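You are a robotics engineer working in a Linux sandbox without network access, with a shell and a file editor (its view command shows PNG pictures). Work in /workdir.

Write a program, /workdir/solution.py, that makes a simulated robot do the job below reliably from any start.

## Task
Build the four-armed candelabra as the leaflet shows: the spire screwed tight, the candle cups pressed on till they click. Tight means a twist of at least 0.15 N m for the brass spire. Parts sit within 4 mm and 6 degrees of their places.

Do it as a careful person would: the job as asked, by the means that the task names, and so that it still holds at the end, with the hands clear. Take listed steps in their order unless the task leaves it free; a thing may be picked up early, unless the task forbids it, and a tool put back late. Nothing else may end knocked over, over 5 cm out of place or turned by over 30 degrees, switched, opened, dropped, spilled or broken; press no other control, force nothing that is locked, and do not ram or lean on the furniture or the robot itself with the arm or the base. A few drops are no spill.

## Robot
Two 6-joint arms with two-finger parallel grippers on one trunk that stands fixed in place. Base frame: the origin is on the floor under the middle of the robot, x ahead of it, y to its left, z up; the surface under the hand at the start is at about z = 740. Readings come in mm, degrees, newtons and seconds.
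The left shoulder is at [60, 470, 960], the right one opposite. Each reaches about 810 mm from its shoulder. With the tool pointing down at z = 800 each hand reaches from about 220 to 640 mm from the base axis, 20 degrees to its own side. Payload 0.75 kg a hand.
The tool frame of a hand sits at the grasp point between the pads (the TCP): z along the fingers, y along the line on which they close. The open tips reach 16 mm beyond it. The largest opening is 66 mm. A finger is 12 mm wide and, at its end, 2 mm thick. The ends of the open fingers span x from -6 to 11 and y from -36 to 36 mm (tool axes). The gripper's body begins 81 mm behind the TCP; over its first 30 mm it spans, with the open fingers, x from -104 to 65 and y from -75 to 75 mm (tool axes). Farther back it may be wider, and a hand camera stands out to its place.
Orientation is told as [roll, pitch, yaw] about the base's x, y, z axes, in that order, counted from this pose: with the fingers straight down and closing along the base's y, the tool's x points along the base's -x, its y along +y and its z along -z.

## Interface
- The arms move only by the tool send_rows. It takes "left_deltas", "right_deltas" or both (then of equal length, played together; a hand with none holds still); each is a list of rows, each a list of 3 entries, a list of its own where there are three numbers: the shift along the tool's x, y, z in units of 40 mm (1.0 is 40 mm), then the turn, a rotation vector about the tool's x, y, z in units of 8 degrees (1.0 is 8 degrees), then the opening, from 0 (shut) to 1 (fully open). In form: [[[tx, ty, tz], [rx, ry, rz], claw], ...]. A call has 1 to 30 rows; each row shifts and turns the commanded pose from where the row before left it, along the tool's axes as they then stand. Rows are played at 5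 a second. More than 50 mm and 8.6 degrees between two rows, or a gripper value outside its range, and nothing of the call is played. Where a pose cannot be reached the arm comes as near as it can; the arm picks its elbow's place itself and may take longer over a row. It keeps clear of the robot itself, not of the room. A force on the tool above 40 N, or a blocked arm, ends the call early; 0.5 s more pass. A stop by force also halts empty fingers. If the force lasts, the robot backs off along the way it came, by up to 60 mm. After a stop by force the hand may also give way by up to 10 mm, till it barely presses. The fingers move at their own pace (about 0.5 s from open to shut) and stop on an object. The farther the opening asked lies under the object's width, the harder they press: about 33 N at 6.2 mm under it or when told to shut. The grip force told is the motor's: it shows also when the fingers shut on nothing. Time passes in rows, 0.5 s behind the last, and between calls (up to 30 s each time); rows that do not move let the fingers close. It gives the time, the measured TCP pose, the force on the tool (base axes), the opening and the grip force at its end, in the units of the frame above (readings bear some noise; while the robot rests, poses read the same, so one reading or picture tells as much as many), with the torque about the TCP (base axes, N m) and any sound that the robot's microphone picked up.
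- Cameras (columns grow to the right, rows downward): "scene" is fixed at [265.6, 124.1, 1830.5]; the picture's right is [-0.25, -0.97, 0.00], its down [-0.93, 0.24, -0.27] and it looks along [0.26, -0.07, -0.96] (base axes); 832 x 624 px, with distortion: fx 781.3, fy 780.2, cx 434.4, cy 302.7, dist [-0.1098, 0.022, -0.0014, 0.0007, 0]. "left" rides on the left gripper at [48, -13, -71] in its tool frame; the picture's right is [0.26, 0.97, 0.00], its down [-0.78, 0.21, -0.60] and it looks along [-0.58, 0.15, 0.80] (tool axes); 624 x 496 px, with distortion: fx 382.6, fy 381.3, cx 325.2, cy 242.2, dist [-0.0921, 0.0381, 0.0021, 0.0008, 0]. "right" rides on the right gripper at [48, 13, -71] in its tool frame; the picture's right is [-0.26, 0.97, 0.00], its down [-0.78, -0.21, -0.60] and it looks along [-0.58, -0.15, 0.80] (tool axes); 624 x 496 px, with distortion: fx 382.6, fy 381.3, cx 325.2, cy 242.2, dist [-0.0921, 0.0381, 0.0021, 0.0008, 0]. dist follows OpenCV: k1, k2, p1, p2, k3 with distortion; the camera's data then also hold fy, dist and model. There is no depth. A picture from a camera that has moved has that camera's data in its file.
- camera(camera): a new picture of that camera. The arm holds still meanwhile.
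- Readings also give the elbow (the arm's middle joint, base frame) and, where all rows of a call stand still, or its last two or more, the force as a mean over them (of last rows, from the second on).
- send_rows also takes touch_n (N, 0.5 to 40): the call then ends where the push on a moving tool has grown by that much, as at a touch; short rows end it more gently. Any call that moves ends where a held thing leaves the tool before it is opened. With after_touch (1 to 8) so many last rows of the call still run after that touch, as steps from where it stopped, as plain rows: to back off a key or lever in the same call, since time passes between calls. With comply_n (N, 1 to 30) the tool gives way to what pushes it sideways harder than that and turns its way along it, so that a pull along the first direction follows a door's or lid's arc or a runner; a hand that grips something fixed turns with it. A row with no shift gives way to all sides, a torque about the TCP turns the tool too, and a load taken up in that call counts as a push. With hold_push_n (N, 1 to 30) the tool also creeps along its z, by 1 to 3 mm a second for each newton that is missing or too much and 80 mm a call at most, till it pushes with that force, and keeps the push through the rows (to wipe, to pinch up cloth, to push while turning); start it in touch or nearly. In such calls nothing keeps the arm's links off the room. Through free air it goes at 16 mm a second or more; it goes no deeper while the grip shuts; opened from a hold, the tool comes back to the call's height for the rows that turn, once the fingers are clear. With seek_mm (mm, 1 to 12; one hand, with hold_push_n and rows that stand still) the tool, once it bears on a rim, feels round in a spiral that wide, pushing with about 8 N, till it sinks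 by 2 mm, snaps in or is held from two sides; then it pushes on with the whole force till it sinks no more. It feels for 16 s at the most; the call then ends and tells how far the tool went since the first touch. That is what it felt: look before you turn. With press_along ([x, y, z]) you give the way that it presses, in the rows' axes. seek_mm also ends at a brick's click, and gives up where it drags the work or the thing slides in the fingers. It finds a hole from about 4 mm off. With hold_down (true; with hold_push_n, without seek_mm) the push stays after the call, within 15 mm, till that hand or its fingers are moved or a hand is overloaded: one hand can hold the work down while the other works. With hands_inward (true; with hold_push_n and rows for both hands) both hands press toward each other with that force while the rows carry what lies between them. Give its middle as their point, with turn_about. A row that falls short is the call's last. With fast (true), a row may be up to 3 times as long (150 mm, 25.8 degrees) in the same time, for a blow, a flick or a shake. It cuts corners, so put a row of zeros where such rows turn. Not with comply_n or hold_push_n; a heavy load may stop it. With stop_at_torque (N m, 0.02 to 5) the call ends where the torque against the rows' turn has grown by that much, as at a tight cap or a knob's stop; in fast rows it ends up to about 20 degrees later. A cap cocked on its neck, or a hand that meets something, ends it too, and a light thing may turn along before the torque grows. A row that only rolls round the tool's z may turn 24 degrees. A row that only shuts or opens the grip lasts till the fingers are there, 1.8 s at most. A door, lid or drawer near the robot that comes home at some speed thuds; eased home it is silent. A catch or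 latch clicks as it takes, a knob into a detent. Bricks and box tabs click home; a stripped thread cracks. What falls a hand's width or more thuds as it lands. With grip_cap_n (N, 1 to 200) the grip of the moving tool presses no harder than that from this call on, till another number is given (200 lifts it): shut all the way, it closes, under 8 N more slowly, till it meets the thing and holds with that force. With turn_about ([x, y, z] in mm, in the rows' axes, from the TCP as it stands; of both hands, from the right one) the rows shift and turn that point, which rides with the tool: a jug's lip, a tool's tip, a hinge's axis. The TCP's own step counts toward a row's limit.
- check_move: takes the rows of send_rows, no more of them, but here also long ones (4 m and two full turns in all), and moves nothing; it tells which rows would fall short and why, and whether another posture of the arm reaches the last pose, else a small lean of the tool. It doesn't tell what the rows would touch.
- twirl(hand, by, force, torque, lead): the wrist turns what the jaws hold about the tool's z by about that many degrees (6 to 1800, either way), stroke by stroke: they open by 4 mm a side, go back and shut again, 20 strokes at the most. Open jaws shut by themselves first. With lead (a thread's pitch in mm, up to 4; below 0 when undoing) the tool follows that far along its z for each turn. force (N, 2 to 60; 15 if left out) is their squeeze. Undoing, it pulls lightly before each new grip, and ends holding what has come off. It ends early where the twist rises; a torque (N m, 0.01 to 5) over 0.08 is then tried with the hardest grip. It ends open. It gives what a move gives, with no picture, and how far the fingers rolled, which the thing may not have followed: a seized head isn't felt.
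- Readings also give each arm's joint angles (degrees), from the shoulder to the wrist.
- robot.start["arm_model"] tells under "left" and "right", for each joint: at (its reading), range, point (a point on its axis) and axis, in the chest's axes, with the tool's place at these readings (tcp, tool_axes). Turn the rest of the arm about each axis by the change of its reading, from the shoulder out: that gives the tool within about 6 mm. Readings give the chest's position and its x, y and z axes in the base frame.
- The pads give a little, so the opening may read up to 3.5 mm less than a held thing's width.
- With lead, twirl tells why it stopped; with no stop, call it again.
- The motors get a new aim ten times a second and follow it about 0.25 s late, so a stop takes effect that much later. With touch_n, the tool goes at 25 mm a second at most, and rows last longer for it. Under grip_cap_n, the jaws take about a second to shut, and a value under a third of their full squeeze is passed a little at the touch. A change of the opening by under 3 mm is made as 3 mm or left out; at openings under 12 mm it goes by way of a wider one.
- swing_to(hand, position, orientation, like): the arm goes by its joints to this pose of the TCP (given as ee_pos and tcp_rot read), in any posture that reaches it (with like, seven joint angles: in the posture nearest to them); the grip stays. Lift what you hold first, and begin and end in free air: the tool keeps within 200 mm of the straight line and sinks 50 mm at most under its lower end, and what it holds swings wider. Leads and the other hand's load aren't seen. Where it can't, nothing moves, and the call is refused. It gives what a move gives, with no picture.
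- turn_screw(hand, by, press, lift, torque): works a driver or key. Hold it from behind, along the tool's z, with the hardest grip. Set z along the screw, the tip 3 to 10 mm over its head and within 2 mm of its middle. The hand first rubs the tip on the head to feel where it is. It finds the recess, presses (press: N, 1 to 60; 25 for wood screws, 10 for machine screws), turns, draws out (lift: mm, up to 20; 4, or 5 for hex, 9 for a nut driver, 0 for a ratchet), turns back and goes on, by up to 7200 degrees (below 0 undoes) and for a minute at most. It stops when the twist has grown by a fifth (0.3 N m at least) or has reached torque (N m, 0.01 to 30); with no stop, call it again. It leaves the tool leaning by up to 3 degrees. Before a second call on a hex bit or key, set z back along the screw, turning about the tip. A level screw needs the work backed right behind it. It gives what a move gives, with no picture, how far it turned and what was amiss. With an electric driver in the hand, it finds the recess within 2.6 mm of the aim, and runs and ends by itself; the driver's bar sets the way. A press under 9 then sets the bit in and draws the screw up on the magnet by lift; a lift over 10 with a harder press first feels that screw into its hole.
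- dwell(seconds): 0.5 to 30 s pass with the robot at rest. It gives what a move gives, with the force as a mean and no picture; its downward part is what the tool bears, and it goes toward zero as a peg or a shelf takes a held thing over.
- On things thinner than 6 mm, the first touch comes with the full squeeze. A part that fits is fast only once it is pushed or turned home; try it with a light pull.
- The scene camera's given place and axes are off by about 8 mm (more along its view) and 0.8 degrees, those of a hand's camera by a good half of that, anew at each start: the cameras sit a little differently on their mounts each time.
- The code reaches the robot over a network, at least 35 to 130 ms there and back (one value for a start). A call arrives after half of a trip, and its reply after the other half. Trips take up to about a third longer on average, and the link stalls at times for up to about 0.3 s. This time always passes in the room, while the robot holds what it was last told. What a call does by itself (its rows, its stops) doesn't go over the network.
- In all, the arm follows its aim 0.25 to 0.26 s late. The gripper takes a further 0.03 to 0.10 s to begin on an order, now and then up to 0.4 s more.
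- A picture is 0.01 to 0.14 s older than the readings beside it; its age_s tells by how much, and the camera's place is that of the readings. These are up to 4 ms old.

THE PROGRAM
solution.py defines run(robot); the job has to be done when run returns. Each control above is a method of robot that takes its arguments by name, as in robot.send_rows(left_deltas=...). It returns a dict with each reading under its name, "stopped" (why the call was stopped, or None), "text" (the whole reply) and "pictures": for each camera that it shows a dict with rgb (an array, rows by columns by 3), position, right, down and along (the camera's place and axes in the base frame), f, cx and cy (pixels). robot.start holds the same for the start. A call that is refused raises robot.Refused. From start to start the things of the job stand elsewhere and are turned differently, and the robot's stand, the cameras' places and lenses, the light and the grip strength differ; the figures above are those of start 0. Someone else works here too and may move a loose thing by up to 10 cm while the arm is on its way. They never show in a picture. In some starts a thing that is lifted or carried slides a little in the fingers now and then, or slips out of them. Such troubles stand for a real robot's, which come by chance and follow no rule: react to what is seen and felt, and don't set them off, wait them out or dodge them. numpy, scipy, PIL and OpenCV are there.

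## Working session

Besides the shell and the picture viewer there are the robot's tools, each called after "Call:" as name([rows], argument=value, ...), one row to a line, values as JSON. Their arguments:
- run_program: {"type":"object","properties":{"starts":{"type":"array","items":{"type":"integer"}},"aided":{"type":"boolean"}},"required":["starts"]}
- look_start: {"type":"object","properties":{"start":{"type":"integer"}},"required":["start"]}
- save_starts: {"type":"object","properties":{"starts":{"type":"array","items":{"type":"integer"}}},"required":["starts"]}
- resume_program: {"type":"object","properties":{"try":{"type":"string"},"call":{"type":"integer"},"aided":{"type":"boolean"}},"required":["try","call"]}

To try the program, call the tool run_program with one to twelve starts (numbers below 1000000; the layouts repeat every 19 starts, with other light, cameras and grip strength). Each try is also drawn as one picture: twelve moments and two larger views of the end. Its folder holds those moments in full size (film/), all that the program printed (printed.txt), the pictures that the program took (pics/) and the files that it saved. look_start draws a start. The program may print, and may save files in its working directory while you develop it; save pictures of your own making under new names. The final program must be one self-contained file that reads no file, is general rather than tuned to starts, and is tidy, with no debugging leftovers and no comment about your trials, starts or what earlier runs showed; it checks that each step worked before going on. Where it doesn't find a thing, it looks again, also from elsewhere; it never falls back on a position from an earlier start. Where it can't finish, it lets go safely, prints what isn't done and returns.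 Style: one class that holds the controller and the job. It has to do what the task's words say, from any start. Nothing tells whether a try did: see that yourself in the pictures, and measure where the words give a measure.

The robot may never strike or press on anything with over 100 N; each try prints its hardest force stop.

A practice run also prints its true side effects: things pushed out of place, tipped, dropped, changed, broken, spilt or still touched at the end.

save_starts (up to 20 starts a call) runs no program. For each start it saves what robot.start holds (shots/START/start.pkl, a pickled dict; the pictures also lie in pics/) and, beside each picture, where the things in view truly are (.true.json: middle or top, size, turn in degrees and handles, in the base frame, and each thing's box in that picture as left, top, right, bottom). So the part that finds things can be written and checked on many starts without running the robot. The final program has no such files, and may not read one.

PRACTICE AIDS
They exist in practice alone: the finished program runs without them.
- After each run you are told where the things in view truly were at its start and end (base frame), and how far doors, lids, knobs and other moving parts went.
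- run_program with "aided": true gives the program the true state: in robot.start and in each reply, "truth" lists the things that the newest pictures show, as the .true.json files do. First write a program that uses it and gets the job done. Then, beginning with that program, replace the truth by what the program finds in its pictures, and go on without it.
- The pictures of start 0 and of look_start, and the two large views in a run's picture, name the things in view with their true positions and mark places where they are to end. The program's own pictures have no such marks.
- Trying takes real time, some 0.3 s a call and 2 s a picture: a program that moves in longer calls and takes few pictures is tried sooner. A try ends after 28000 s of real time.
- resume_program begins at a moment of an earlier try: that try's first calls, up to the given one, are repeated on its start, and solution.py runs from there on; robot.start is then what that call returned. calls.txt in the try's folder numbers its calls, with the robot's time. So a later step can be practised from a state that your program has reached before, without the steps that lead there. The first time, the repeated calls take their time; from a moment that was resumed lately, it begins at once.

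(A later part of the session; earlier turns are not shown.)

View /workdir/runs/042_start221/film.png

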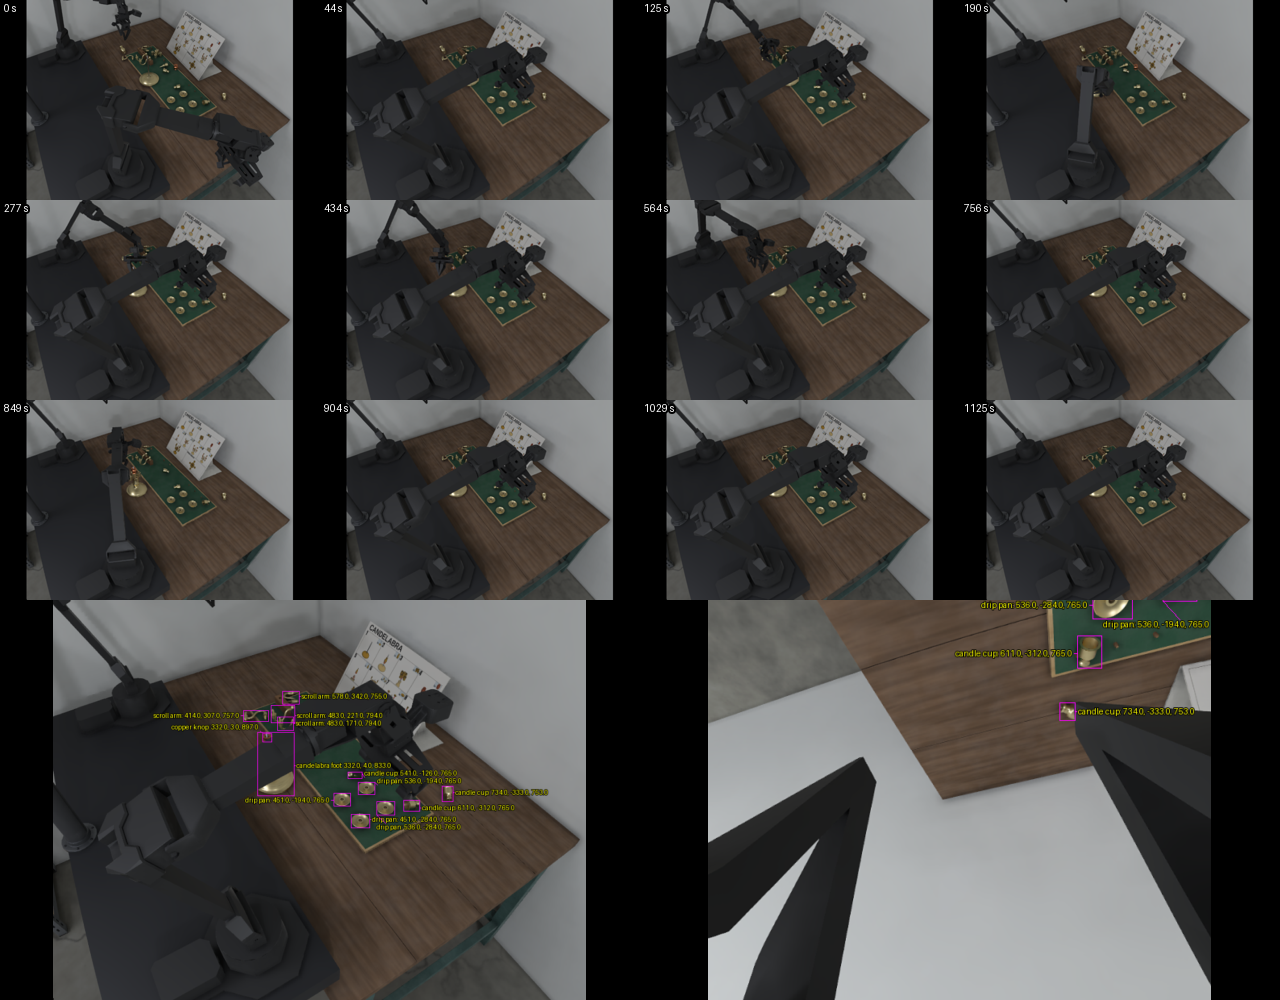

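```bash
cd /workdir; ls runs/042_start221 runs/042_start221/film; ls runs/042_start221/pics | wc -l; ls runs/042_start221/pics | grep png | tail -90 | tr '\n' ' '; sed -n 270,345p runs/042_start221/calls.txt | cut -c1-170
```

```text
runs/042_start221:
calls.txt
film
film.png
pics
printed.txt
solution.py

runs/042_start221/film:
00_0s.png
01_44s.png
02_125s.png
03_190s.png
04_277s.png
05_434s.png
06_564s.png
07_756s.png
08_849s.png
09_904s.png
10_1029s.png
11_1125s.png
390
314_right.png 316_right.png 318_right.png 320_scene.png 322_left.png 324_left.png 327_left.png 332_right.png 334_right.png 336_right.png 338_scene.png 340_left.png 342_left.png 344_left.png 347_right.png 351_right.png 353_right.png 356_scene.png 359_left.png 361_left.png 363_left.png 365_left.png 367_left.png 370_left.png 373_left.png 376_right.png 378_right.png 381_right.png 383_right.png 385_right.png 387_right.png 389_right.png 392_scene.png 394_left.png 396_left.png 398_left.png 402_right.png 405_right.png 407_right.png 409_scene.png 412_left.png 414_left.png 416_left.png 419_right.png 422_right.png 425_right.png 427_scene.png 429_left.png 431_left.png 434_left.png 437_right.png 440_right.png 444_right.png 446_scene.png 448_left.png 450_left.png 452_left.png 454_left.png 456_left.png 459_left.png 461_left.png 464_right.png 467_right.png 469_right.png 471_right.png 474_right.png 476_right.png 478_right.png 480_scene.png 482_left.png 484_left.png 487_left.png 490_right.png 493_right.png 495_right.png 498_scene.png 500_left.png 502_left.png 504_left.png 508_right.png 510_right.png 513_right.png 515_scene.png 517_left.png 519_left.png 521_left.png 524_right.png 526_right.png 529_right.png 531_scene.png 270 557.0 s send_rows
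271 557.1 s camera
272 561.0 s send_rows
273 561.1 s camera
274 564.0 s send_rows
275 564.1 s camera
276 567.9 s send_rows
277 572.2 s send_rows
278 572.3 s camera
279 577.8 s send_rows
280 578.0 s camera
281 581.2 s send_rows
282 581.3 s camera
283 586.2 s send_rows
284 586.3 s camera
285 601.6 s send_rows
286 601.8 s camera
287 606.0 s send_rows
288 606.1 s camera
289 607.2 s swing_to
290 609.8 s send_rows
291 609.9 s camera
292 613.7 s send_rows
293 614.8 s swing_to
294 618.6 s send_rows
295 618.8 s camera
296 622.4 s send_rows
297 622.5 s camera
298 628.2 s send_rows
299 628.3 s camera
300 633.4 s send_rows
301 633.5 s camera
302 649.5 s send_rows
303 649.6 s camera
304 654.4 s send_rows
305 654.6 s camera
306 657.8 s send_rows
307 657.9 s camera
308 661.8 s send_rows
309 665.8 s send_rows
310 665.9 s camera
311 667.0 s swing_to
312 670.4 s send_rows
313 670.5 s camera
314 674.5 s send_rows
315 674.6 s camera
316 681.3 s send_rows
317 682.1 s send_rows
318 682.4 s camera
319 696.7 s swing_to
320 698.9 s send_rows
321 699.0 s camera
322 703.9 s send_rows
323 704.0 s camera
324 706.4 s send_rows
325 706.5 s camera
326 709.3 s send_rows
327 709.4 s camera
328 712.5 s send_rows
329 712.5 s camera
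330 718.4 s send_rows
331 718.5 s camera
332 719.3 s swing_to
333 721.5 s send_rows
334 721.6 s camera
335 726.5 s send_rows
336 728.7 s send_rows
337 728.8 s camera
338 733.6 s send_rows
339 733.7 s camera
340 734.5 s swing_to
341 737.0 s send_rows
342 737.0 s camera
343 739.9 s send_rows
344 740.0 s camera
345 743.0 s send_rows
```

```bash
cd /workdir; cat > dev/sheet.py <<'E'
import sys,glob,cv2,numpy as np
run,a,b=sys.argv[1],int(sys.argv[2]),int(sys.argv[3]); cam=sys.argv[4] if len(sys.argv)>4 else ''; W=int(sys.argv[5]) if len(sys.argv)>5 else 275
fs=[f for f in sorted(glob.glob(f'/workdir/runs/{run}/pics/*{cam}*.png'),key=lambda f:int(f.split('/')[-1].split('_')[0])) if a<=int(f.split('/')[-1].split('_')[0])<=b]
ims=[]
for f in fs:
    im=cv2.resize(cv2.imread(f),(W,W*4//5),interpolation=cv2.INTER_AREA); im=cv2.convertScaleAbs(im,alpha=1.4); cv2.putText(im,f.split('/')[-1][:-4],(3,14),0,.5,(0,255,255),1); ims.append(im)
n=1650//W
while len(ims)%n: ims.append(ims[0]*0)
cv2.imwrite('/workdir/view/f.png',np.vstack([np.hstack(ims[i:i+n]) for i in range(0,len(ims),n)])); print(len(fs))
E
python dev/sheet.py 042_start221 170 250; sed -n 170,235p runs/042_start221/calls.txt | tr '\n' ';'
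```

```text
25
170 351.9 s send_rows;171 352.0 s camera;172 358.3 s send_rows;173 358.4 s camera;174 359.9 s send_rows;175 361.1 s send_rows;176 363.1 s send_rows;177 364.7 s send_rows;178 366.9 s send_rows;179 367.1 s camera;180 370.7 s send_rows;181 371.6 s swing_to;182 376.8 s send_rows;183 376.9 s camera;184 377.0 s camera;185 379.6 s send_rows;186 380.9 s send_rows;187 382.1 s send_rows;188 382.2 s camera;189 382.3 s camera;190 385.2 s send_rows;191 385.3 s camera;192 385.4 s camera;193 388.5 s send_rows;194 390.3 s send_rows;195 392.1 s send_rows;196 394.0 s send_rows;197 394.1 s camera;198 394.2 s camera;199 395.7 s send_rows;200 397.3 s send_rows;201 399.7 s send_rows;202 399.8 s camera;203 400.0 s camera;204 409.8 s send_rows;205 410.7 s swing_to;206 413.7 s send_rows;207 413.8 s camera;208 418.1 s send_rows;209 418.2 s camera;210 419.7 s send_rows;211 420.9 s send_rows;212 422.7 s send_rows;213 424.4 s send_rows;214 426.6 s send_rows;215 426.7 s camera;216 433.8 s send_rows;217 434.7 s swing_to;218 437.3 s send_rows;219 437.4 s camera;220 440.4 s send_rows;221 440.6 s camera;222 447.3 s send_rows;223 448.5 s send_rows;224 448.6 s camera;225 451.8 s send_rows;226 452.7 s swing_to;227 458.3 s send_rows;228 458.4 s camera;229 463.3 s send_rows;230 463.4 s camera;231 466.9 s send_rows;232 466.9 s camera;233 470.8 s send_rows;234 470.9 s camera;235 477.3 s send_rows;
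```

View /workdir/view/f.png

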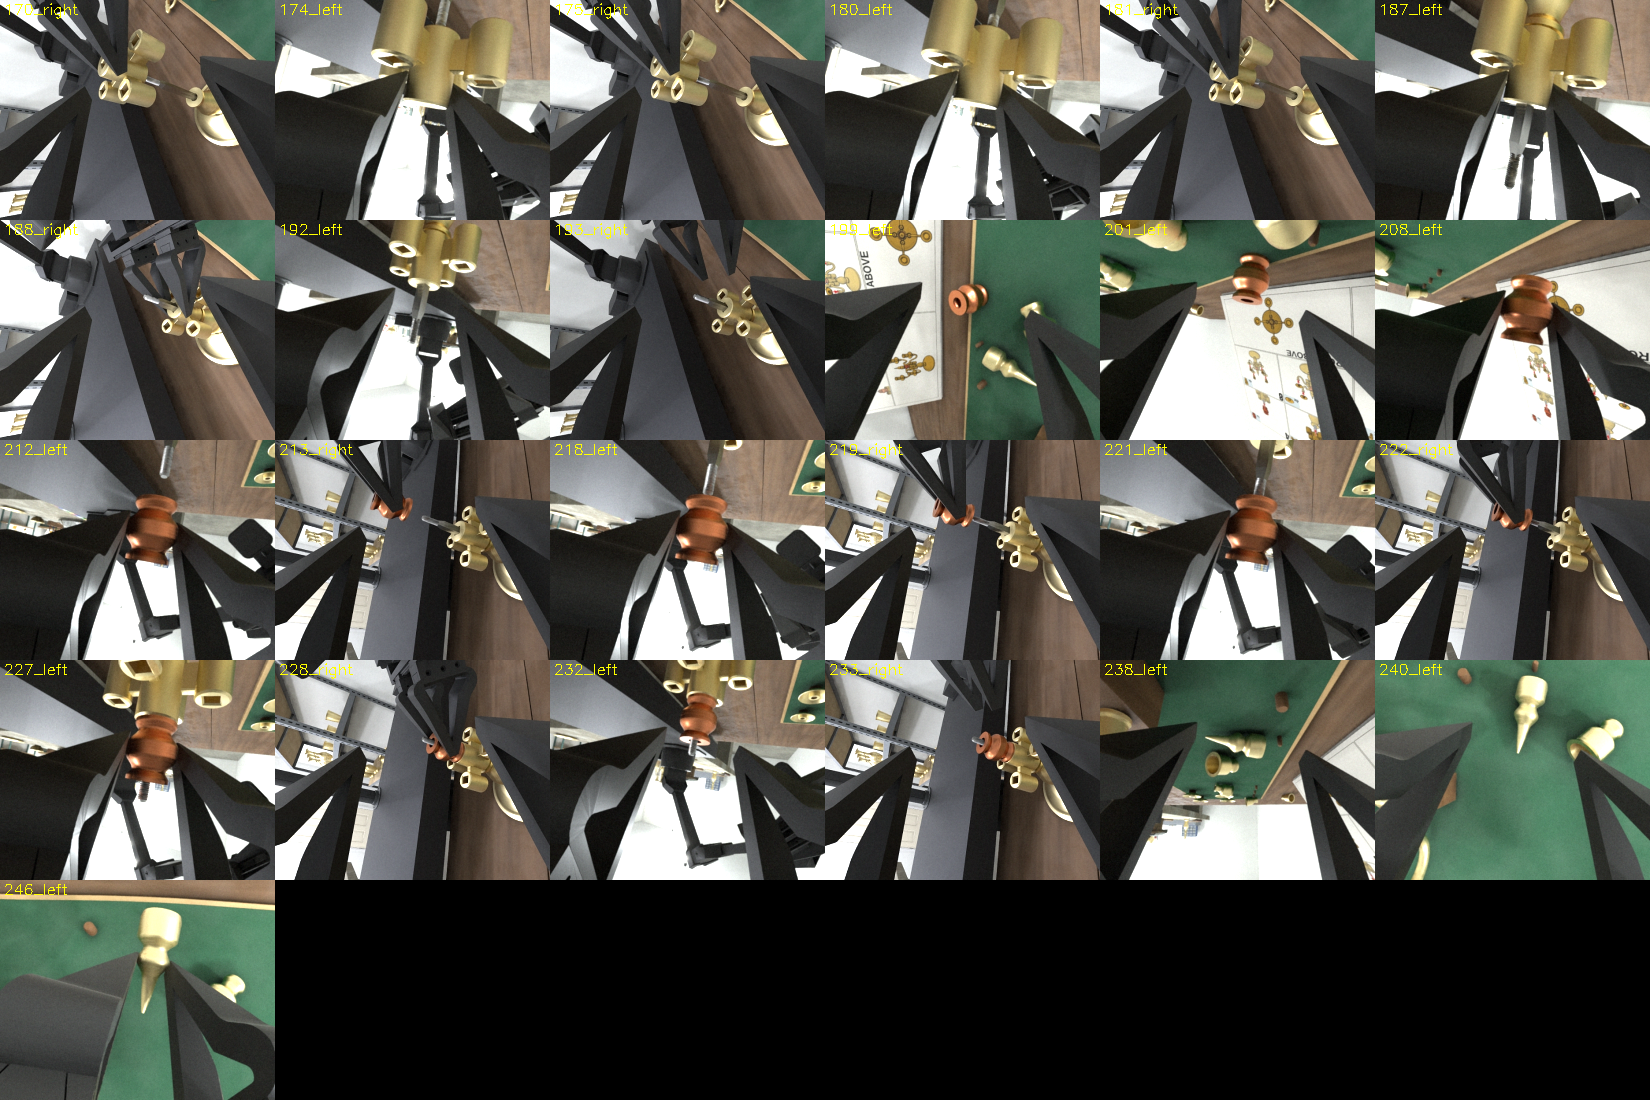

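```bash
cd /workdir; python dev/sheet.py 042_start221 246 322 "" 330
```

```text
31
```

View /workdir/view/f.png

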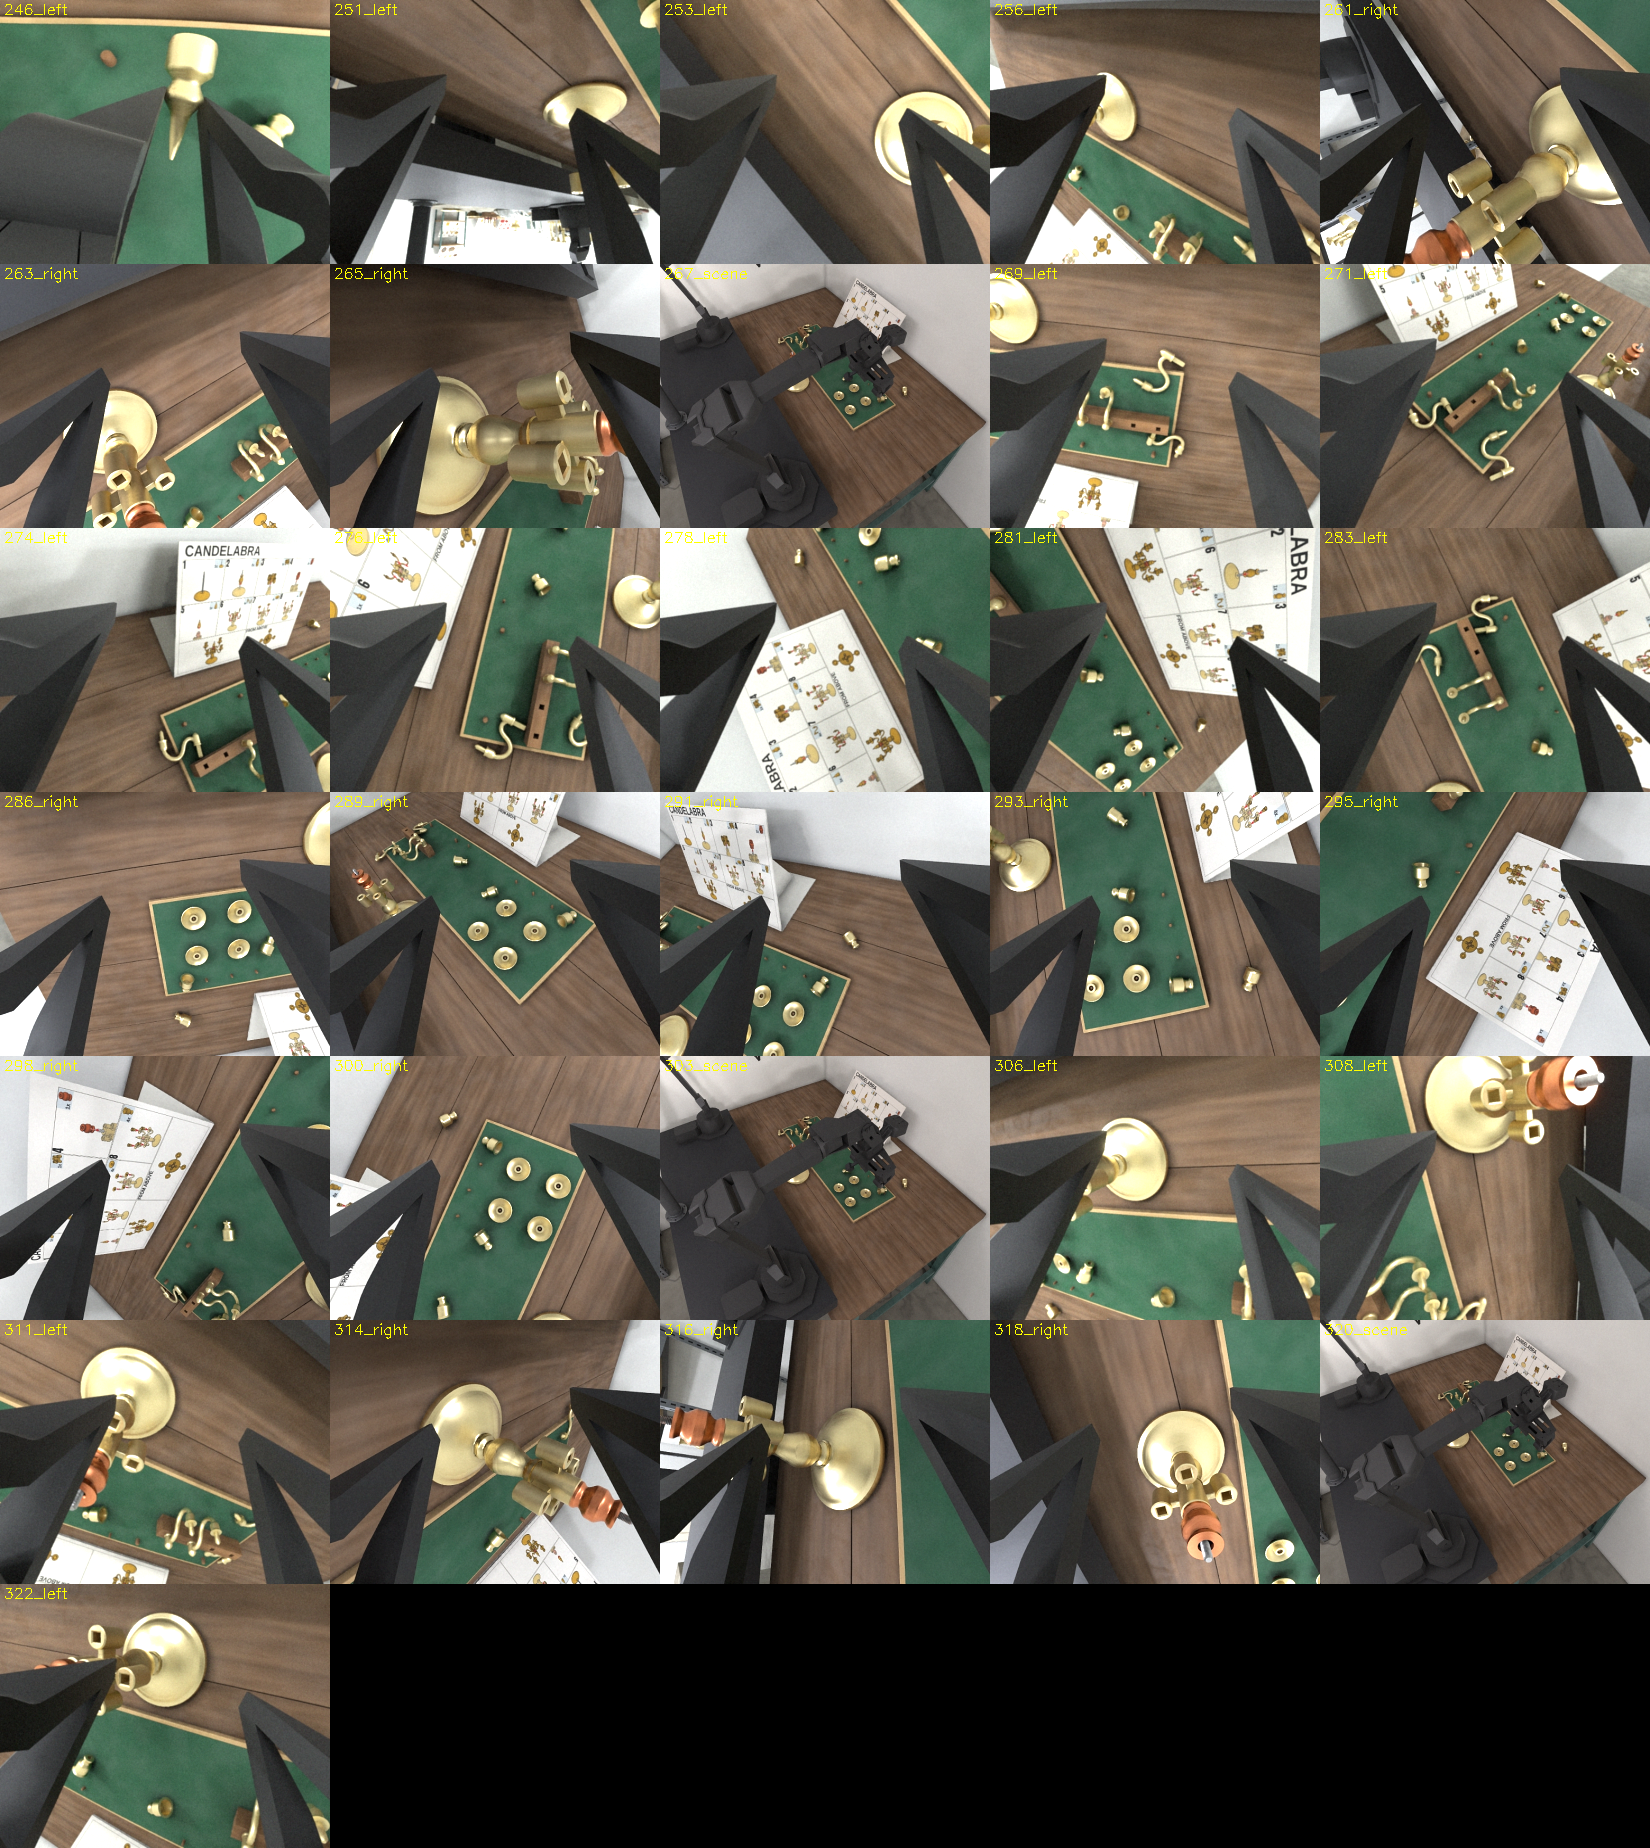

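```bash
cd /workdir; grep -h "TROUBLE.*slipped" runs/03[0-9]*/log.txt | sed 's/\[[0-9]*\] TROUBLE the //; s/has slipped out | advance advance//' | sort | uniq -c | sort -rn | head -40; ls runs/042_start220/pics | grep png | sort -n | tail -3; python dev/sheet.py 042_start220 900 1400 "" 165
```

```text
      3 arm has slipped out | advance fetch lift moved lose
      2 spire has slipped out | advance fetch lift moved lose
      2 spire has slipped out | advance deliver set_down set_down travel go moved
      2 pan has slipped out | advance deliver install put_on travel go moved lose
      2 cup has slipped out | advance deliver install put_on travel go moved lose
      1 stem has slipped out | advance fetch lift moved
      1 stem has slipped out | advance deliver install put_on travel go moved
      1 spire has slipped out | advance deliver install put_on travel go moved
      1 pan has slipped out | advance fetch lift moved lose
      1 pan has slipped out | advance fetch lift moved
      1 pan has slipped out | advance fetch free_up lift moved lose
      1 pan has slipped out | advance deliver put_aside set_down set_down moved lose
      1 pan has slipped out | advance deliver install put_on enter enter moved
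      1 pan has slipped out | advance deliver install put_on drive_home slide_on slide_on moved lose
      1 pan has slipped out | advance deliver install put_on drive_home slide_on slide_on moved
      1 knop has slipped out | advance deliver install put_on travel go moved
      1 cup has slipped out | advance deliver set_down set_down travel go moved
      1 arm has slipped out | advance fetch lift moved
      1 arm has slipped out | advance fetch free_up rake_nearer shove shove moved lose
      1 arm has slipped out | advance deliver set_down set_down put_on travel go moved lose
1189_right.png
1191_left.png
1194_right.png
77
```

View /workdir/view/f.png

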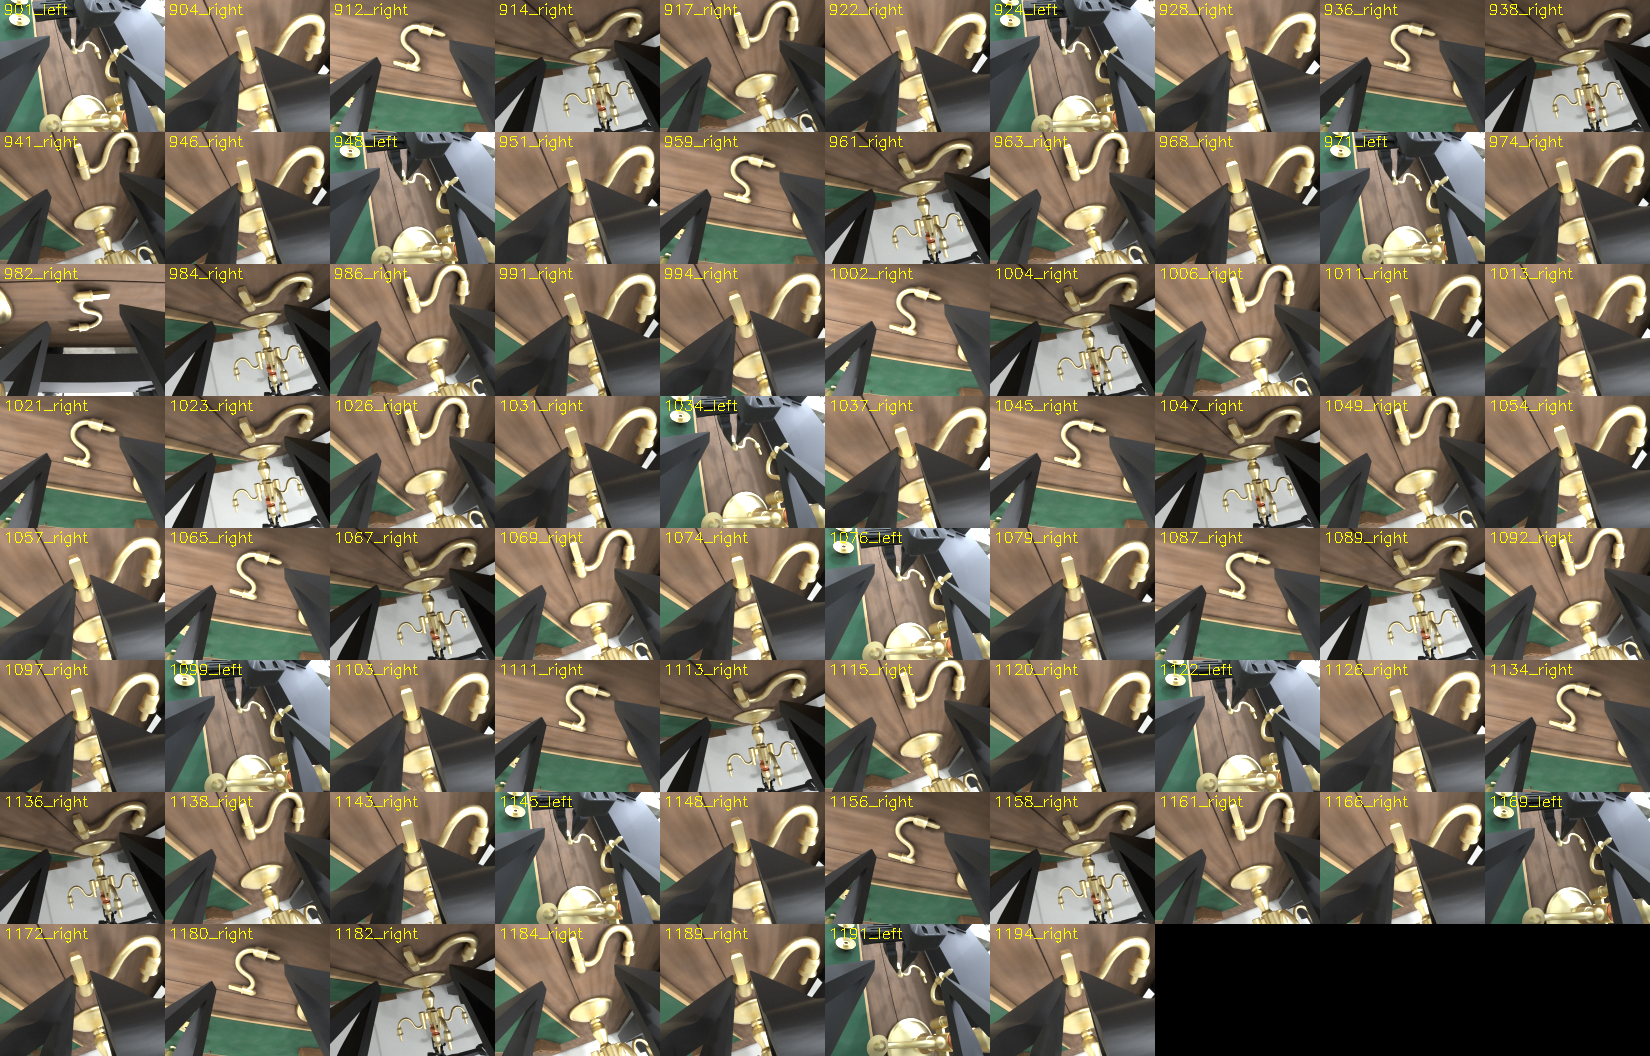

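```bash
cd /workdir; cat dev/sim.py; cat dev/st.py; cat src/m_ctl.py | sed -n 1,251p
```

```text
from ps import *
import sys
class Sim(CandelabraBuilder):
    def say(self,*a): self.log.append(' '.join(str(x) for x in a))
    def take(self,part,move,plan):
        a=self.arms[move.hand]; a.grip=invert(move.grasp); a.width,a.release,a.firm,a.held=move.width,move.opening,move.firm,part; part.hand=move.hand
        pin=part.kind=='arm' and norm(invert(a.grip)[:2,3])>40
        self.say(f'{part.kind}:{move.hand[0]}{move.score:.1f}'+('' if move.firm else '(rough)')+'P'*int(pin)); return move.hand
    def lift(self,h): self.arms[h].held.pose=shift(0,0,LIFT)@self.arms[h].held.pose
    def set_down(self,h,pose):
        p=self.arms[h].held; p.pose=pose; self.arms[h].held=None; self.say(f'>({pose[0,3]:.0f},{pose[1,3]:.0f}{"U" if p.kind=="arm" and pose[2,2]>.99 else ""})')
    def install(self,h,goal,slide):
        p=self.arms[h].held; p.pose=goal; p.fast=True; self.arms[h].held=None; self.built.append(p); self.say('|')
    def shove(self,part,h,tool,slide):
        self.say('SHOVE',part.kind,h[0],slide.round(),tilt(tool)); part.pose=rested(part.kind,shift(*slide*(1-15/norm(slide)))@part.pose,self.tray); part.failures+=1
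        if self.arms[h].held: self.arms[h].held.pose=shift(*slide)@shift(0,0,HOVER)@tool@self.arms[h].grip; self.say('RAKED')
    def travel(self,*a): pass
    def grip(self,*a): pass
    def inspect(self,*a): return 0
    def take_stock(self):
        self.say('STOCK'); self.doubt=0
        for p in self.parts: p.sure=True
    def park(self,h): return True
    def attempt(self,step,*a):
        try: step(*a)
        except RuntimeError as t: self.say('TROUBLE',t)
    def stand_foot(self):
        foot=self.loose('foot')[0]; r=self.rng; foot.pose=shift(*r.uniform(-8,8,2),0)@self.site@turn(2,rad(r.uniform(-8,8))); self.built.append(foot)
        for p in self.loose():
            if norm(carry(p.pose,SHAPES[p.kind].cloud[:,:3])[:,:2]-self.site[:2,3]).min()<105: self.say('clear',p.kind); p.pose=self.rests(p,RESTS[p.kind],180)[0]
def make(n):
    b=fresh(n,Sim); b.log=[]; b.pending=None; b.patience=PATIENCE; b.rng=np.random.default_rng(n)
    for p in b.parts[1:]: p.fast=p.kind not in PROUD; p.hand=None
    return b
if __name__=='__main__':
  for n in map(int,sys.argv[1:]):
    t=time.time(); b=make(n+19); b.build(); print(n,f'{time.time()-t:.0f}s',' '.join(b.log),flush=True)
from u import *
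def state(run,call):
    b=CandelabraBuilder.__new__(CandelabraBuilder); b.__dict__.update(pickle.load(open(glob.glob(f'/workdir/runs/{run}*/state_{call}.pkl')[0],'rb')))
    b.furniture=furniture(b.tray,b.leaflet); b.chance=np.random.default_rng(0); b.reply={h+'_finger_gap':(a.width if a.held else a.opening) for h,a in b.arms.items()}
    return b
def tilt(T): return round(float(np.degrees(np.arccos(-T[2,2]))))
def views_of(run):
    L=load(run); d=glob.glob(f'/workdir/runs/{run}*')[0]
    fs=sorted(glob.glob(d+'/pics/*.png'),key=lambda f:int(f.split('/')[-1].split('_')[0])); fs=[f for f in fs if not f.split('/')[-1].startswith('000_')]
    js={}
    for f in fs: js.setdefault(f.split('_')[-1][:-4],[]).append((f,np.array(json.load(open(f[:-4]+'.json'))['position'])))
    b=CandelabraBuilder.__new__(CandelabraBuilder); b.arms=L['arms']; b.scene_errors=L['scene']; b.casts=L['casts']
    V={v.ncall:v for v in L['views']}; cur={c:0 for c in js}
    for v in L['views']:
        c=v.camera
        while norm(js[c][cur[c]][1]-v.told[:3,3])>0.05: cur[c]+=1
        v.file=js[c][cur[c]][0]; cur[c]+=1
    def get(n):
        v=copy(V[n]); v.rgb=cv2.imread(v.file)[...,::-1].copy(); v.maps=[]; return b.locate(v)
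    return get,list(V)
def ov(v,items,centre,radius,size=400):
    c,d=project(v,centre[None]); r=min(radius*v.lens[0,0]/max(d[0],30),330); s=size/2/r; M=np.array([[s,0,size/2-s*c[0,0]],[0,s,size/2-s*c[0,1]]])
    im=cv2.warpAffine(np.ascontiguousarray(v.rgb[...,::-1]),M,(size,size),flags=cv2.INTER_CUBIC)
    for (sh,T),col in zip(items,((0,0,255),(255,255,0),(0,255,0))):
        P,A,O=outline(sh,carry(invert(T),v.pose[None,:3,3])[0],int(150*max(1,sh.reach/radius)**1.5)); P=carry(T,P)
        if len(P):
            for p in project(v,P[in_sight(v,P)])[0]@M[:,:2].T+M[:,2]: cv2.circle(im,(int(p[0]*16),int(p[1]*16)),14,col,-1,cv2.LINE_AA,4)
    return im
def show(ims,n=4):
    ims=list(ims)
    while len(ims)%n: ims.append(ims[0]*0)
    cv2.imwrite('/workdir/view/f.png',np.vstack([np.hstack(ims[i:i+n]) for i in range(0,len(ims),n)]))
def sd(a,b): d=step_between(a,b); return f'{d[:3]}{np.degrees(d[3:])}'


# ---------------------------------------------------------------- the controller and the job

PARK = rad([0, -20, 100, 0, 80, 0])
SURVEY = rad([[21, -6, 103, 10, 92, 12], [-16, -18, 131, 78, 62, 68], [-8, 9, 90, 64, 40, 105],
              [10, 42, 39, 42, 84, 101], [43, 23, 74, 23, 40, 59], [35, 43, 29, -21, 81, -92],
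              [44, 32, 49, -44, 104, -92], [76, 18, 84, -64, 77, -117], [65, 0, 114, -74, 86, -46]])
# Per arm: joint offsets, wrist backlash, then the camera's shift and turn on its mount.
ARM_SPREAD = np.r_[rad([2, 1.5, 1.5, 3, 2, 2, 0.15, 0.15]), [5.0] * 3, rad([0.4] * 3)]
SCENE_SPREAD = np.r_[[12.0] * 3, rad([1.0] * 3)]
# A joint rests off its command by sag (per N m of load) and, against its motion, by friction.
SAG = rad([0, 0.17, 0.15, 0.5, 0.7, 0.5])
COMPLIANCE = rad([0.72, 0.3, 0.28, 1.0, 1.2, 3.0])
FRICTION, LOAD_FRICTION = rad([0.26, 0.10, 0.13, 0.08, 0.08, 0.15]), rad([0, 0.096, 0.096, 0, 0, 0])
# How far a held part may be from where it is thought to be, along and about the tool's axes.
GRIP_SPREAD = np.array([2, 0.5, 2, 0.04, 0.12, 0.04])
# How much is in doubt about where things are, and how many steps may pass without a part being built in.
NOTHING, SOMETHING, EVERYTHING, PATIENCE = 0, 1, 2, 36


class CandelabraBuilder:
    """Controls the two arms and builds the candelabra.

    A step that does not work out raises RuntimeError; build then goes on from the state in which it has left things."""

    def __init__(self, robot):
        self.robot, self.reply = robot, robot.start
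        self.arms = {}
        for hand in HANDS:
            q = read_joints(self.reply, hand)
            mount = invert(read_pose(self.reply, hand)) @ told_camera_pose(robot.start["pictures"][hand])
            self.arms[hand] = SimpleNamespace(
                q=q, command=q - SAG * gravity_torque(hand, q), mount=mount, errors=np.zeros(len(ARM_SPREAD)),
                lag=np.zeros((2, 6)), usual_lag=np.zeros((2, 6)), rows=np.inf, opening=OPEN, held=None, grip=None, load=0.0)
        self.scene_errors = np.zeros(6)
        self.casts, self.sample_views = dict.fromkeys(HANDS + ("scene",), (0.0, 0.0)), {}
        self.tray = self.leaflet = self.rack = self.site = self.pending = None
        self.furniture, self.parts, self.built = [], [], []
        self.doubt, self.patience, self.faults = NOTHING, PATIENCE, []
        self.chance = np.random.default_rng(0)

    # ------------------------------------------------------------ readings

    def call(self, control, **arguments):
        self.reply = getattr(self.robot, control)(**arguments)
        self.listen(self.reply)
        for hand, arm in self.arms.items():
            arm.q = read_joints(self.reply, hand)
        return self.reply

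    def listen(self, reply):
        """A click tells that the cup in the hand has gone home."""
        for arm in self.arms.values():
            if arm.held and arm.held.kind == "cup" and any(sound in str(reply.get("heard")) for sound in ("snap", "click")):
                arm.held.fast = True
        return reply

    def joint_error(self, hand, q, errors=None):
        """By how much the links lie off the motors' angles q."""
        errors = self.arms[hand].errors if errors is None else errors
        play = np.tanh(gravity_torque(hand, q) / 0.05) * np.r_[0, 0, 0, errors[6:8], 0]
        return errors[:6] + play

    def joints(self, hand):
        return self.arms[hand].q + self.joint_error(hand, self.arms[hand].q)

    def tool(self, hand):
        return forward(hand, self.joints(hand))

    def mount(self, hand, errors=None):
        arm = self.arms[hand]
        return nudged(arm.mount, (arm.errors if errors is None else errors)[8:])

    def gap(self, hand):
        return self.reply[hand + "_finger_gap"]

    def snap(self, camera):
        """A new picture with its calibrated camera."""
        picture = self.listen(self.robot.camera(camera=camera))["pictures"][camera]
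        lens = np.array([[picture["f"], 0, picture["cx"]], [0, picture["fy"], picture["cy"]], [0, 0, 1.0]])
        told = told_camera_pose(picture)
        if camera in HANDS:
            arm = self.arms[camera]
            crept = inverse(camera, told @ invert(arm.mount))
            arm.q = crept if np.abs(crept - arm.q).max() < rad(2) else arm.q
        view = SimpleNamespace(camera=camera, rgb=picture["rgb"], lens=lens, dist=np.array(picture["dist"], float), told=told,
                               motors={h: self.arms[h].q for h in HANDS}, gaps={h: self.gap(h) for h in HANDS}, maps=[])
        self.sample_views[camera] = view
        return self.locate(view)

    def locate(self, view):
        view.joints = {h: q + self.joint_error(h, q) for h, q in view.motors.items()}
        view.tools = {h: forward(h, q) for h, q in view.joints.items()}
        view.pose = (nudged(view.told, self.scene_errors) if view.camera == "scene"
                     else view.tools[view.camera] @ self.mount(view.camera))
        view.cast = self.casts[view.camera]
        view.blocks = [b for h in HANDS for b in arm_blocks(h, view.joints[h], view.gaps[h])[:2 if h == view.camera else 8]]
        view.blocks.append((LEDGE_BLOCK, np.eye(4)))
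        return view

    # ------------------------------------------------------------ motion

    def rest_error(self, hand, q, rising):
        """Where joints come to rest, from their command, after rising or falling to q."""
        torque, lag = gravity_torque(hand, q, self.arms[hand].load), self.arms[hand].lag
        friction = FRICTION + LOAD_FRICTION * np.abs(torque)
        return SAG * torque + np.where(rising, lag[1] - friction, lag[0] + friction)

    def rows_to(self, hand, commands):
        """Rows that take the commanded pose through these joint commands."""
        arm, rows = self.arms[hand], []
        for goal in commands:
            start, whole = arm.command, step_between(forward(hand, arm.command), forward(hand, goal))
            pieces = int(max(norm(whole[:3]) / 46, norm(whole[3:]) / rad(8.2))) + 1
            poses = forward(hand, np.linspace(start, goal, pieces + 1))
            for a, b in zip(poses, poses[1:]):
                step = step_between(np.eye(4), invert(a) @ b)
                rows.append([(step[:3] / 40).tolist(), (step[3:] / rad(8)).tolist(), arm.opening / OPEN])
            arm.command = goal
        return rows

    def play(self, hand, rows, **options):
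        """Plays rows; tells why, if they end early. The command is then taken anew from where the arm stands."""
        arm = self.arms[hand]
        arm.rows += len(rows)
        for first in range(0, len(rows), 30):
            reply = self.call("send_rows", **{hand + "_deltas": rows[first:first + 30]}, **options)
            stopped = reply["stopped"] or "out of reach" in reply["text"] and "a row fell short"
            if stopped:
                arm.command = arm.q - SAG * gravity_torque(hand, arm.q, arm.load)
                arm.rows = self.arms[OTHER[hand]].rows = np.inf
                return stopped
        return None

    def anchor(self, hand):
        """Makes the robot's commanded pose the one reckoned here again, after a stop or after many rows."""
        arm = self.arms[hand]
        if arm.rows > 80 and not arm.held and np.minimum(arm.command - JOINT_MIN, JOINT_MAX - arm.command).min() > rad(8):
            tool = forward(hand, arm.command)
            angles = Rotation.from_matrix(tool[:3, :3] @ FINGERS_DOWN).as_euler("xyz", degrees=True)
            with suppress(self.robot.Refused):
                reply = self.call("swing_to", hand=hand, position=tool[:3, 3].tolist(), orientation=angles.tolist(),
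                                  like=np.insert(np.degrees(arm.command), 2, 0).tolist())
                arm.rows = np.inf if reply["stopped"] else 0

    def follow(self, hand, path, free=True, opening=None):
        """Takes the links through these joint angles, each joint led by its friction, and the fingers then to the opening."""
        arm = self.arms[hand]
        path = np.atleast_2d(path)
        path = path - self.joint_error(hand, path)
        at, error, commands = arm.q, arm.q - arm.command, []
        driven, rising = np.zeros(6, bool), np.zeros(6, bool)
        far = np.abs(path - arm.q).max(0) > rad(6)
        arm.lag = np.where(far, arm.usual_lag, arm.lag)
        for q in path:
            moves = np.abs(q - at) > rad([0.015, 0.015, 0.02, 0.05, 0.04, 0.12])
            rising, driven = np.where(moves, q > at, rising), driven | moves
            error, at = np.where(driven, self.rest_error(hand, q, rising), error), np.where(moves, q, at)
            commands.append(at - error)
        rows = self.rows_to(hand, commands)
        arm.opening = opening or arm.opening
        stopped = self.play(hand, rows + self.rows_to(hand, commands[-1:] * 2))
        if free and not stopped:
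            surprise = np.where(driven, np.clip(arm.q - at, -rad(0.8), rad(0.8)), 0)
            side = (rising.astype(int), np.arange(6))
            arm.lag[side] += 0.5 * surprise
            arm.usual_lag[side] += 0.3 * far * (arm.lag[side] - arm.usual_lag[side])
        return stopped

    def glide(self, hand, goal, pace=12.0, free=True, sway=0.0):
        """Moves the tool along a straight line by pace mm a row; with sway, in a level spiral that wide round the line."""
        start = self.tool(hand)
        step = step_between(start, goal)
        count = int(max(norm(step[:3]) / pace, norm(step[3:]) / rad(5))) + 1
        shares = np.linspace(0, 1, count + 1)[1:]
        reach, angle = sway * np.sin(np.pi * shares**1.3), rad(40) * np.arange(count) + self.chance.uniform(0, 2 * np.pi)
        path = inverse(hand, shift(reach * np.cos(angle), reach * np.sin(angle), 0) @ [nudged(start, step * s) for s in shares])
        if not np.isfinite(path).all() or np.abs(np.diff(path, axis=0, prepend=[self.joints(hand)])).max() > 0.6:
            raise RuntimeError("a straight move is out of reach")
        return self.follow(hand, path, free)

    def relax(self, hand):
        """Takes the strain off the joints, so that the arm neither creeps nor springs away."""
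        arm = self.arms[hand]
        neutral = (self.rest_error(hand, arm.q, True) + self.rest_error(hand, arm.q, False)) / 2
        self.play(hand, self.rows_to(hand, [arm.q - neutral]))

    def push(self, hand, tool, force):
        """Sets the command so far beyond this pose of the tool that the fingertips press there with this force (N, base axes)."""
        q = inverse(hand, tool)
        q -= self.joint_error(hand, q)
        torque = jacobian(hand, q)[:3].T @ force / 1000
        rising, falling = self.rest_error(hand, q, True), self.rest_error(hand, q, False)
        command = q - (rising + falling + (rising - falling) * np.tanh(torque / 0.3)) / 2 + COMPLIANCE * torque
        return self.play(hand, self.rows_to(hand, [*np.linspace(self.arms[hand].command, command, 4)[1:], command, command]))

    def roll(self, hand, angle, pace=23.0, **options):
        """Rolls the tool round its z till the last joint has this angle, by pace degrees a row."""
        arm = self.arms[hand]
        change = np.degrees(angle - SIDE[hand] * arm.command[5])
        count = int(abs(change) / pace) + 1
        arm.command = np.r_[arm.command[:5], SIDE[hand] * angle]
        rows = [[[0, 0, 0], [0, 0, by / 8], arm.opening / OPEN] for by in [change / count] * count + [0, 0]]
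        return self.play(hand, rows, **options)

    def settle(self, hand, goal, within=1.0, tries=3):
        """Corrects the tool till it is that near to the goal; returns how near it came."""
        for attempt in range(tries + 1):
            step = step_between(self.tool(hand), goal)
            miss = max(norm(step[:3]), 40 * norm(step[3:]))
            if miss < within or attempt == tries or self.glide(hand, goal):
                return miss

    def sweep(self, hand, corners):
        """Goes by the joints through these postures, easing in and out. An empty hand opens at the end."""
        self.anchor(hand)
        route = np.vstack([self.joints(hand), corners])
        fine = np.concatenate([np.linspace(a, b, 40, endpoint=False) for a, b in zip(route, route[1:])] + [route[-1:]])
        poses = forward(hand, fine)
        steps = np.array([step_between(a, b) for a, b in zip(poses, poses[1:])])
        cost = np.max([norm(steps[:, :3]) / 42, norm(steps[:, 3:]) / rad(7.8),
                       np.abs(np.diff(fine, axis=0)).max(1) / rad(9)], 0)
        along = np.r_[0, np.cumsum(cost + 1e-9)]
        ease = min(0.45, along[-1] / 3)
        marks = np.r_[np.linspace(ease, along[-1] - ease, int(along[-1] - 2 * ease) + 2), along[-1]]
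        path = np.column_stack([np.interp(marks, along, fine[:, j]) for j in range(6)])
        return self.follow(hand, path, opening=None if self.arms[hand].held else OPEN)

    # ------------------------------------------------------------ calibration

    def calibrate(self, views):
        """Finds the joints' offsets and the cameras' true places from marks that the views share. Returns the marks."""
        size = len(ARM_SPREAD)
        share = {"left": slice(0, size), "right": slice(size, 2 * size), "scene": slice(2 * size, None)}

        def camera_at(view, errors):
            if view.camera == "scene":
                return nudged(view.told, errors)
            hand, q = view.camera, view.motors[view.camera]
            return forward(hand, q + self.joint_error(hand, q, errors)) @ self.mount(hand, errors)

        found, marks = adjust_bundle(views, lambda errors: np.array([camera_at(v, errors[share[v.camera]]) for v in views]),
                                     np.r_[ARM_SPREAD, ARM_SPREAD, SCENE_SPREAD])
        for hand in HANDS:
            self.arms[hand].errors = found[share[hand]]
        self.scene_errors = found[share["scene"]]
        self.casts = {camera: colour_cast([v for v in views if v.camera == camera]) for camera in share}
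        for view in views:
            self.locate(view)
        return marks
```

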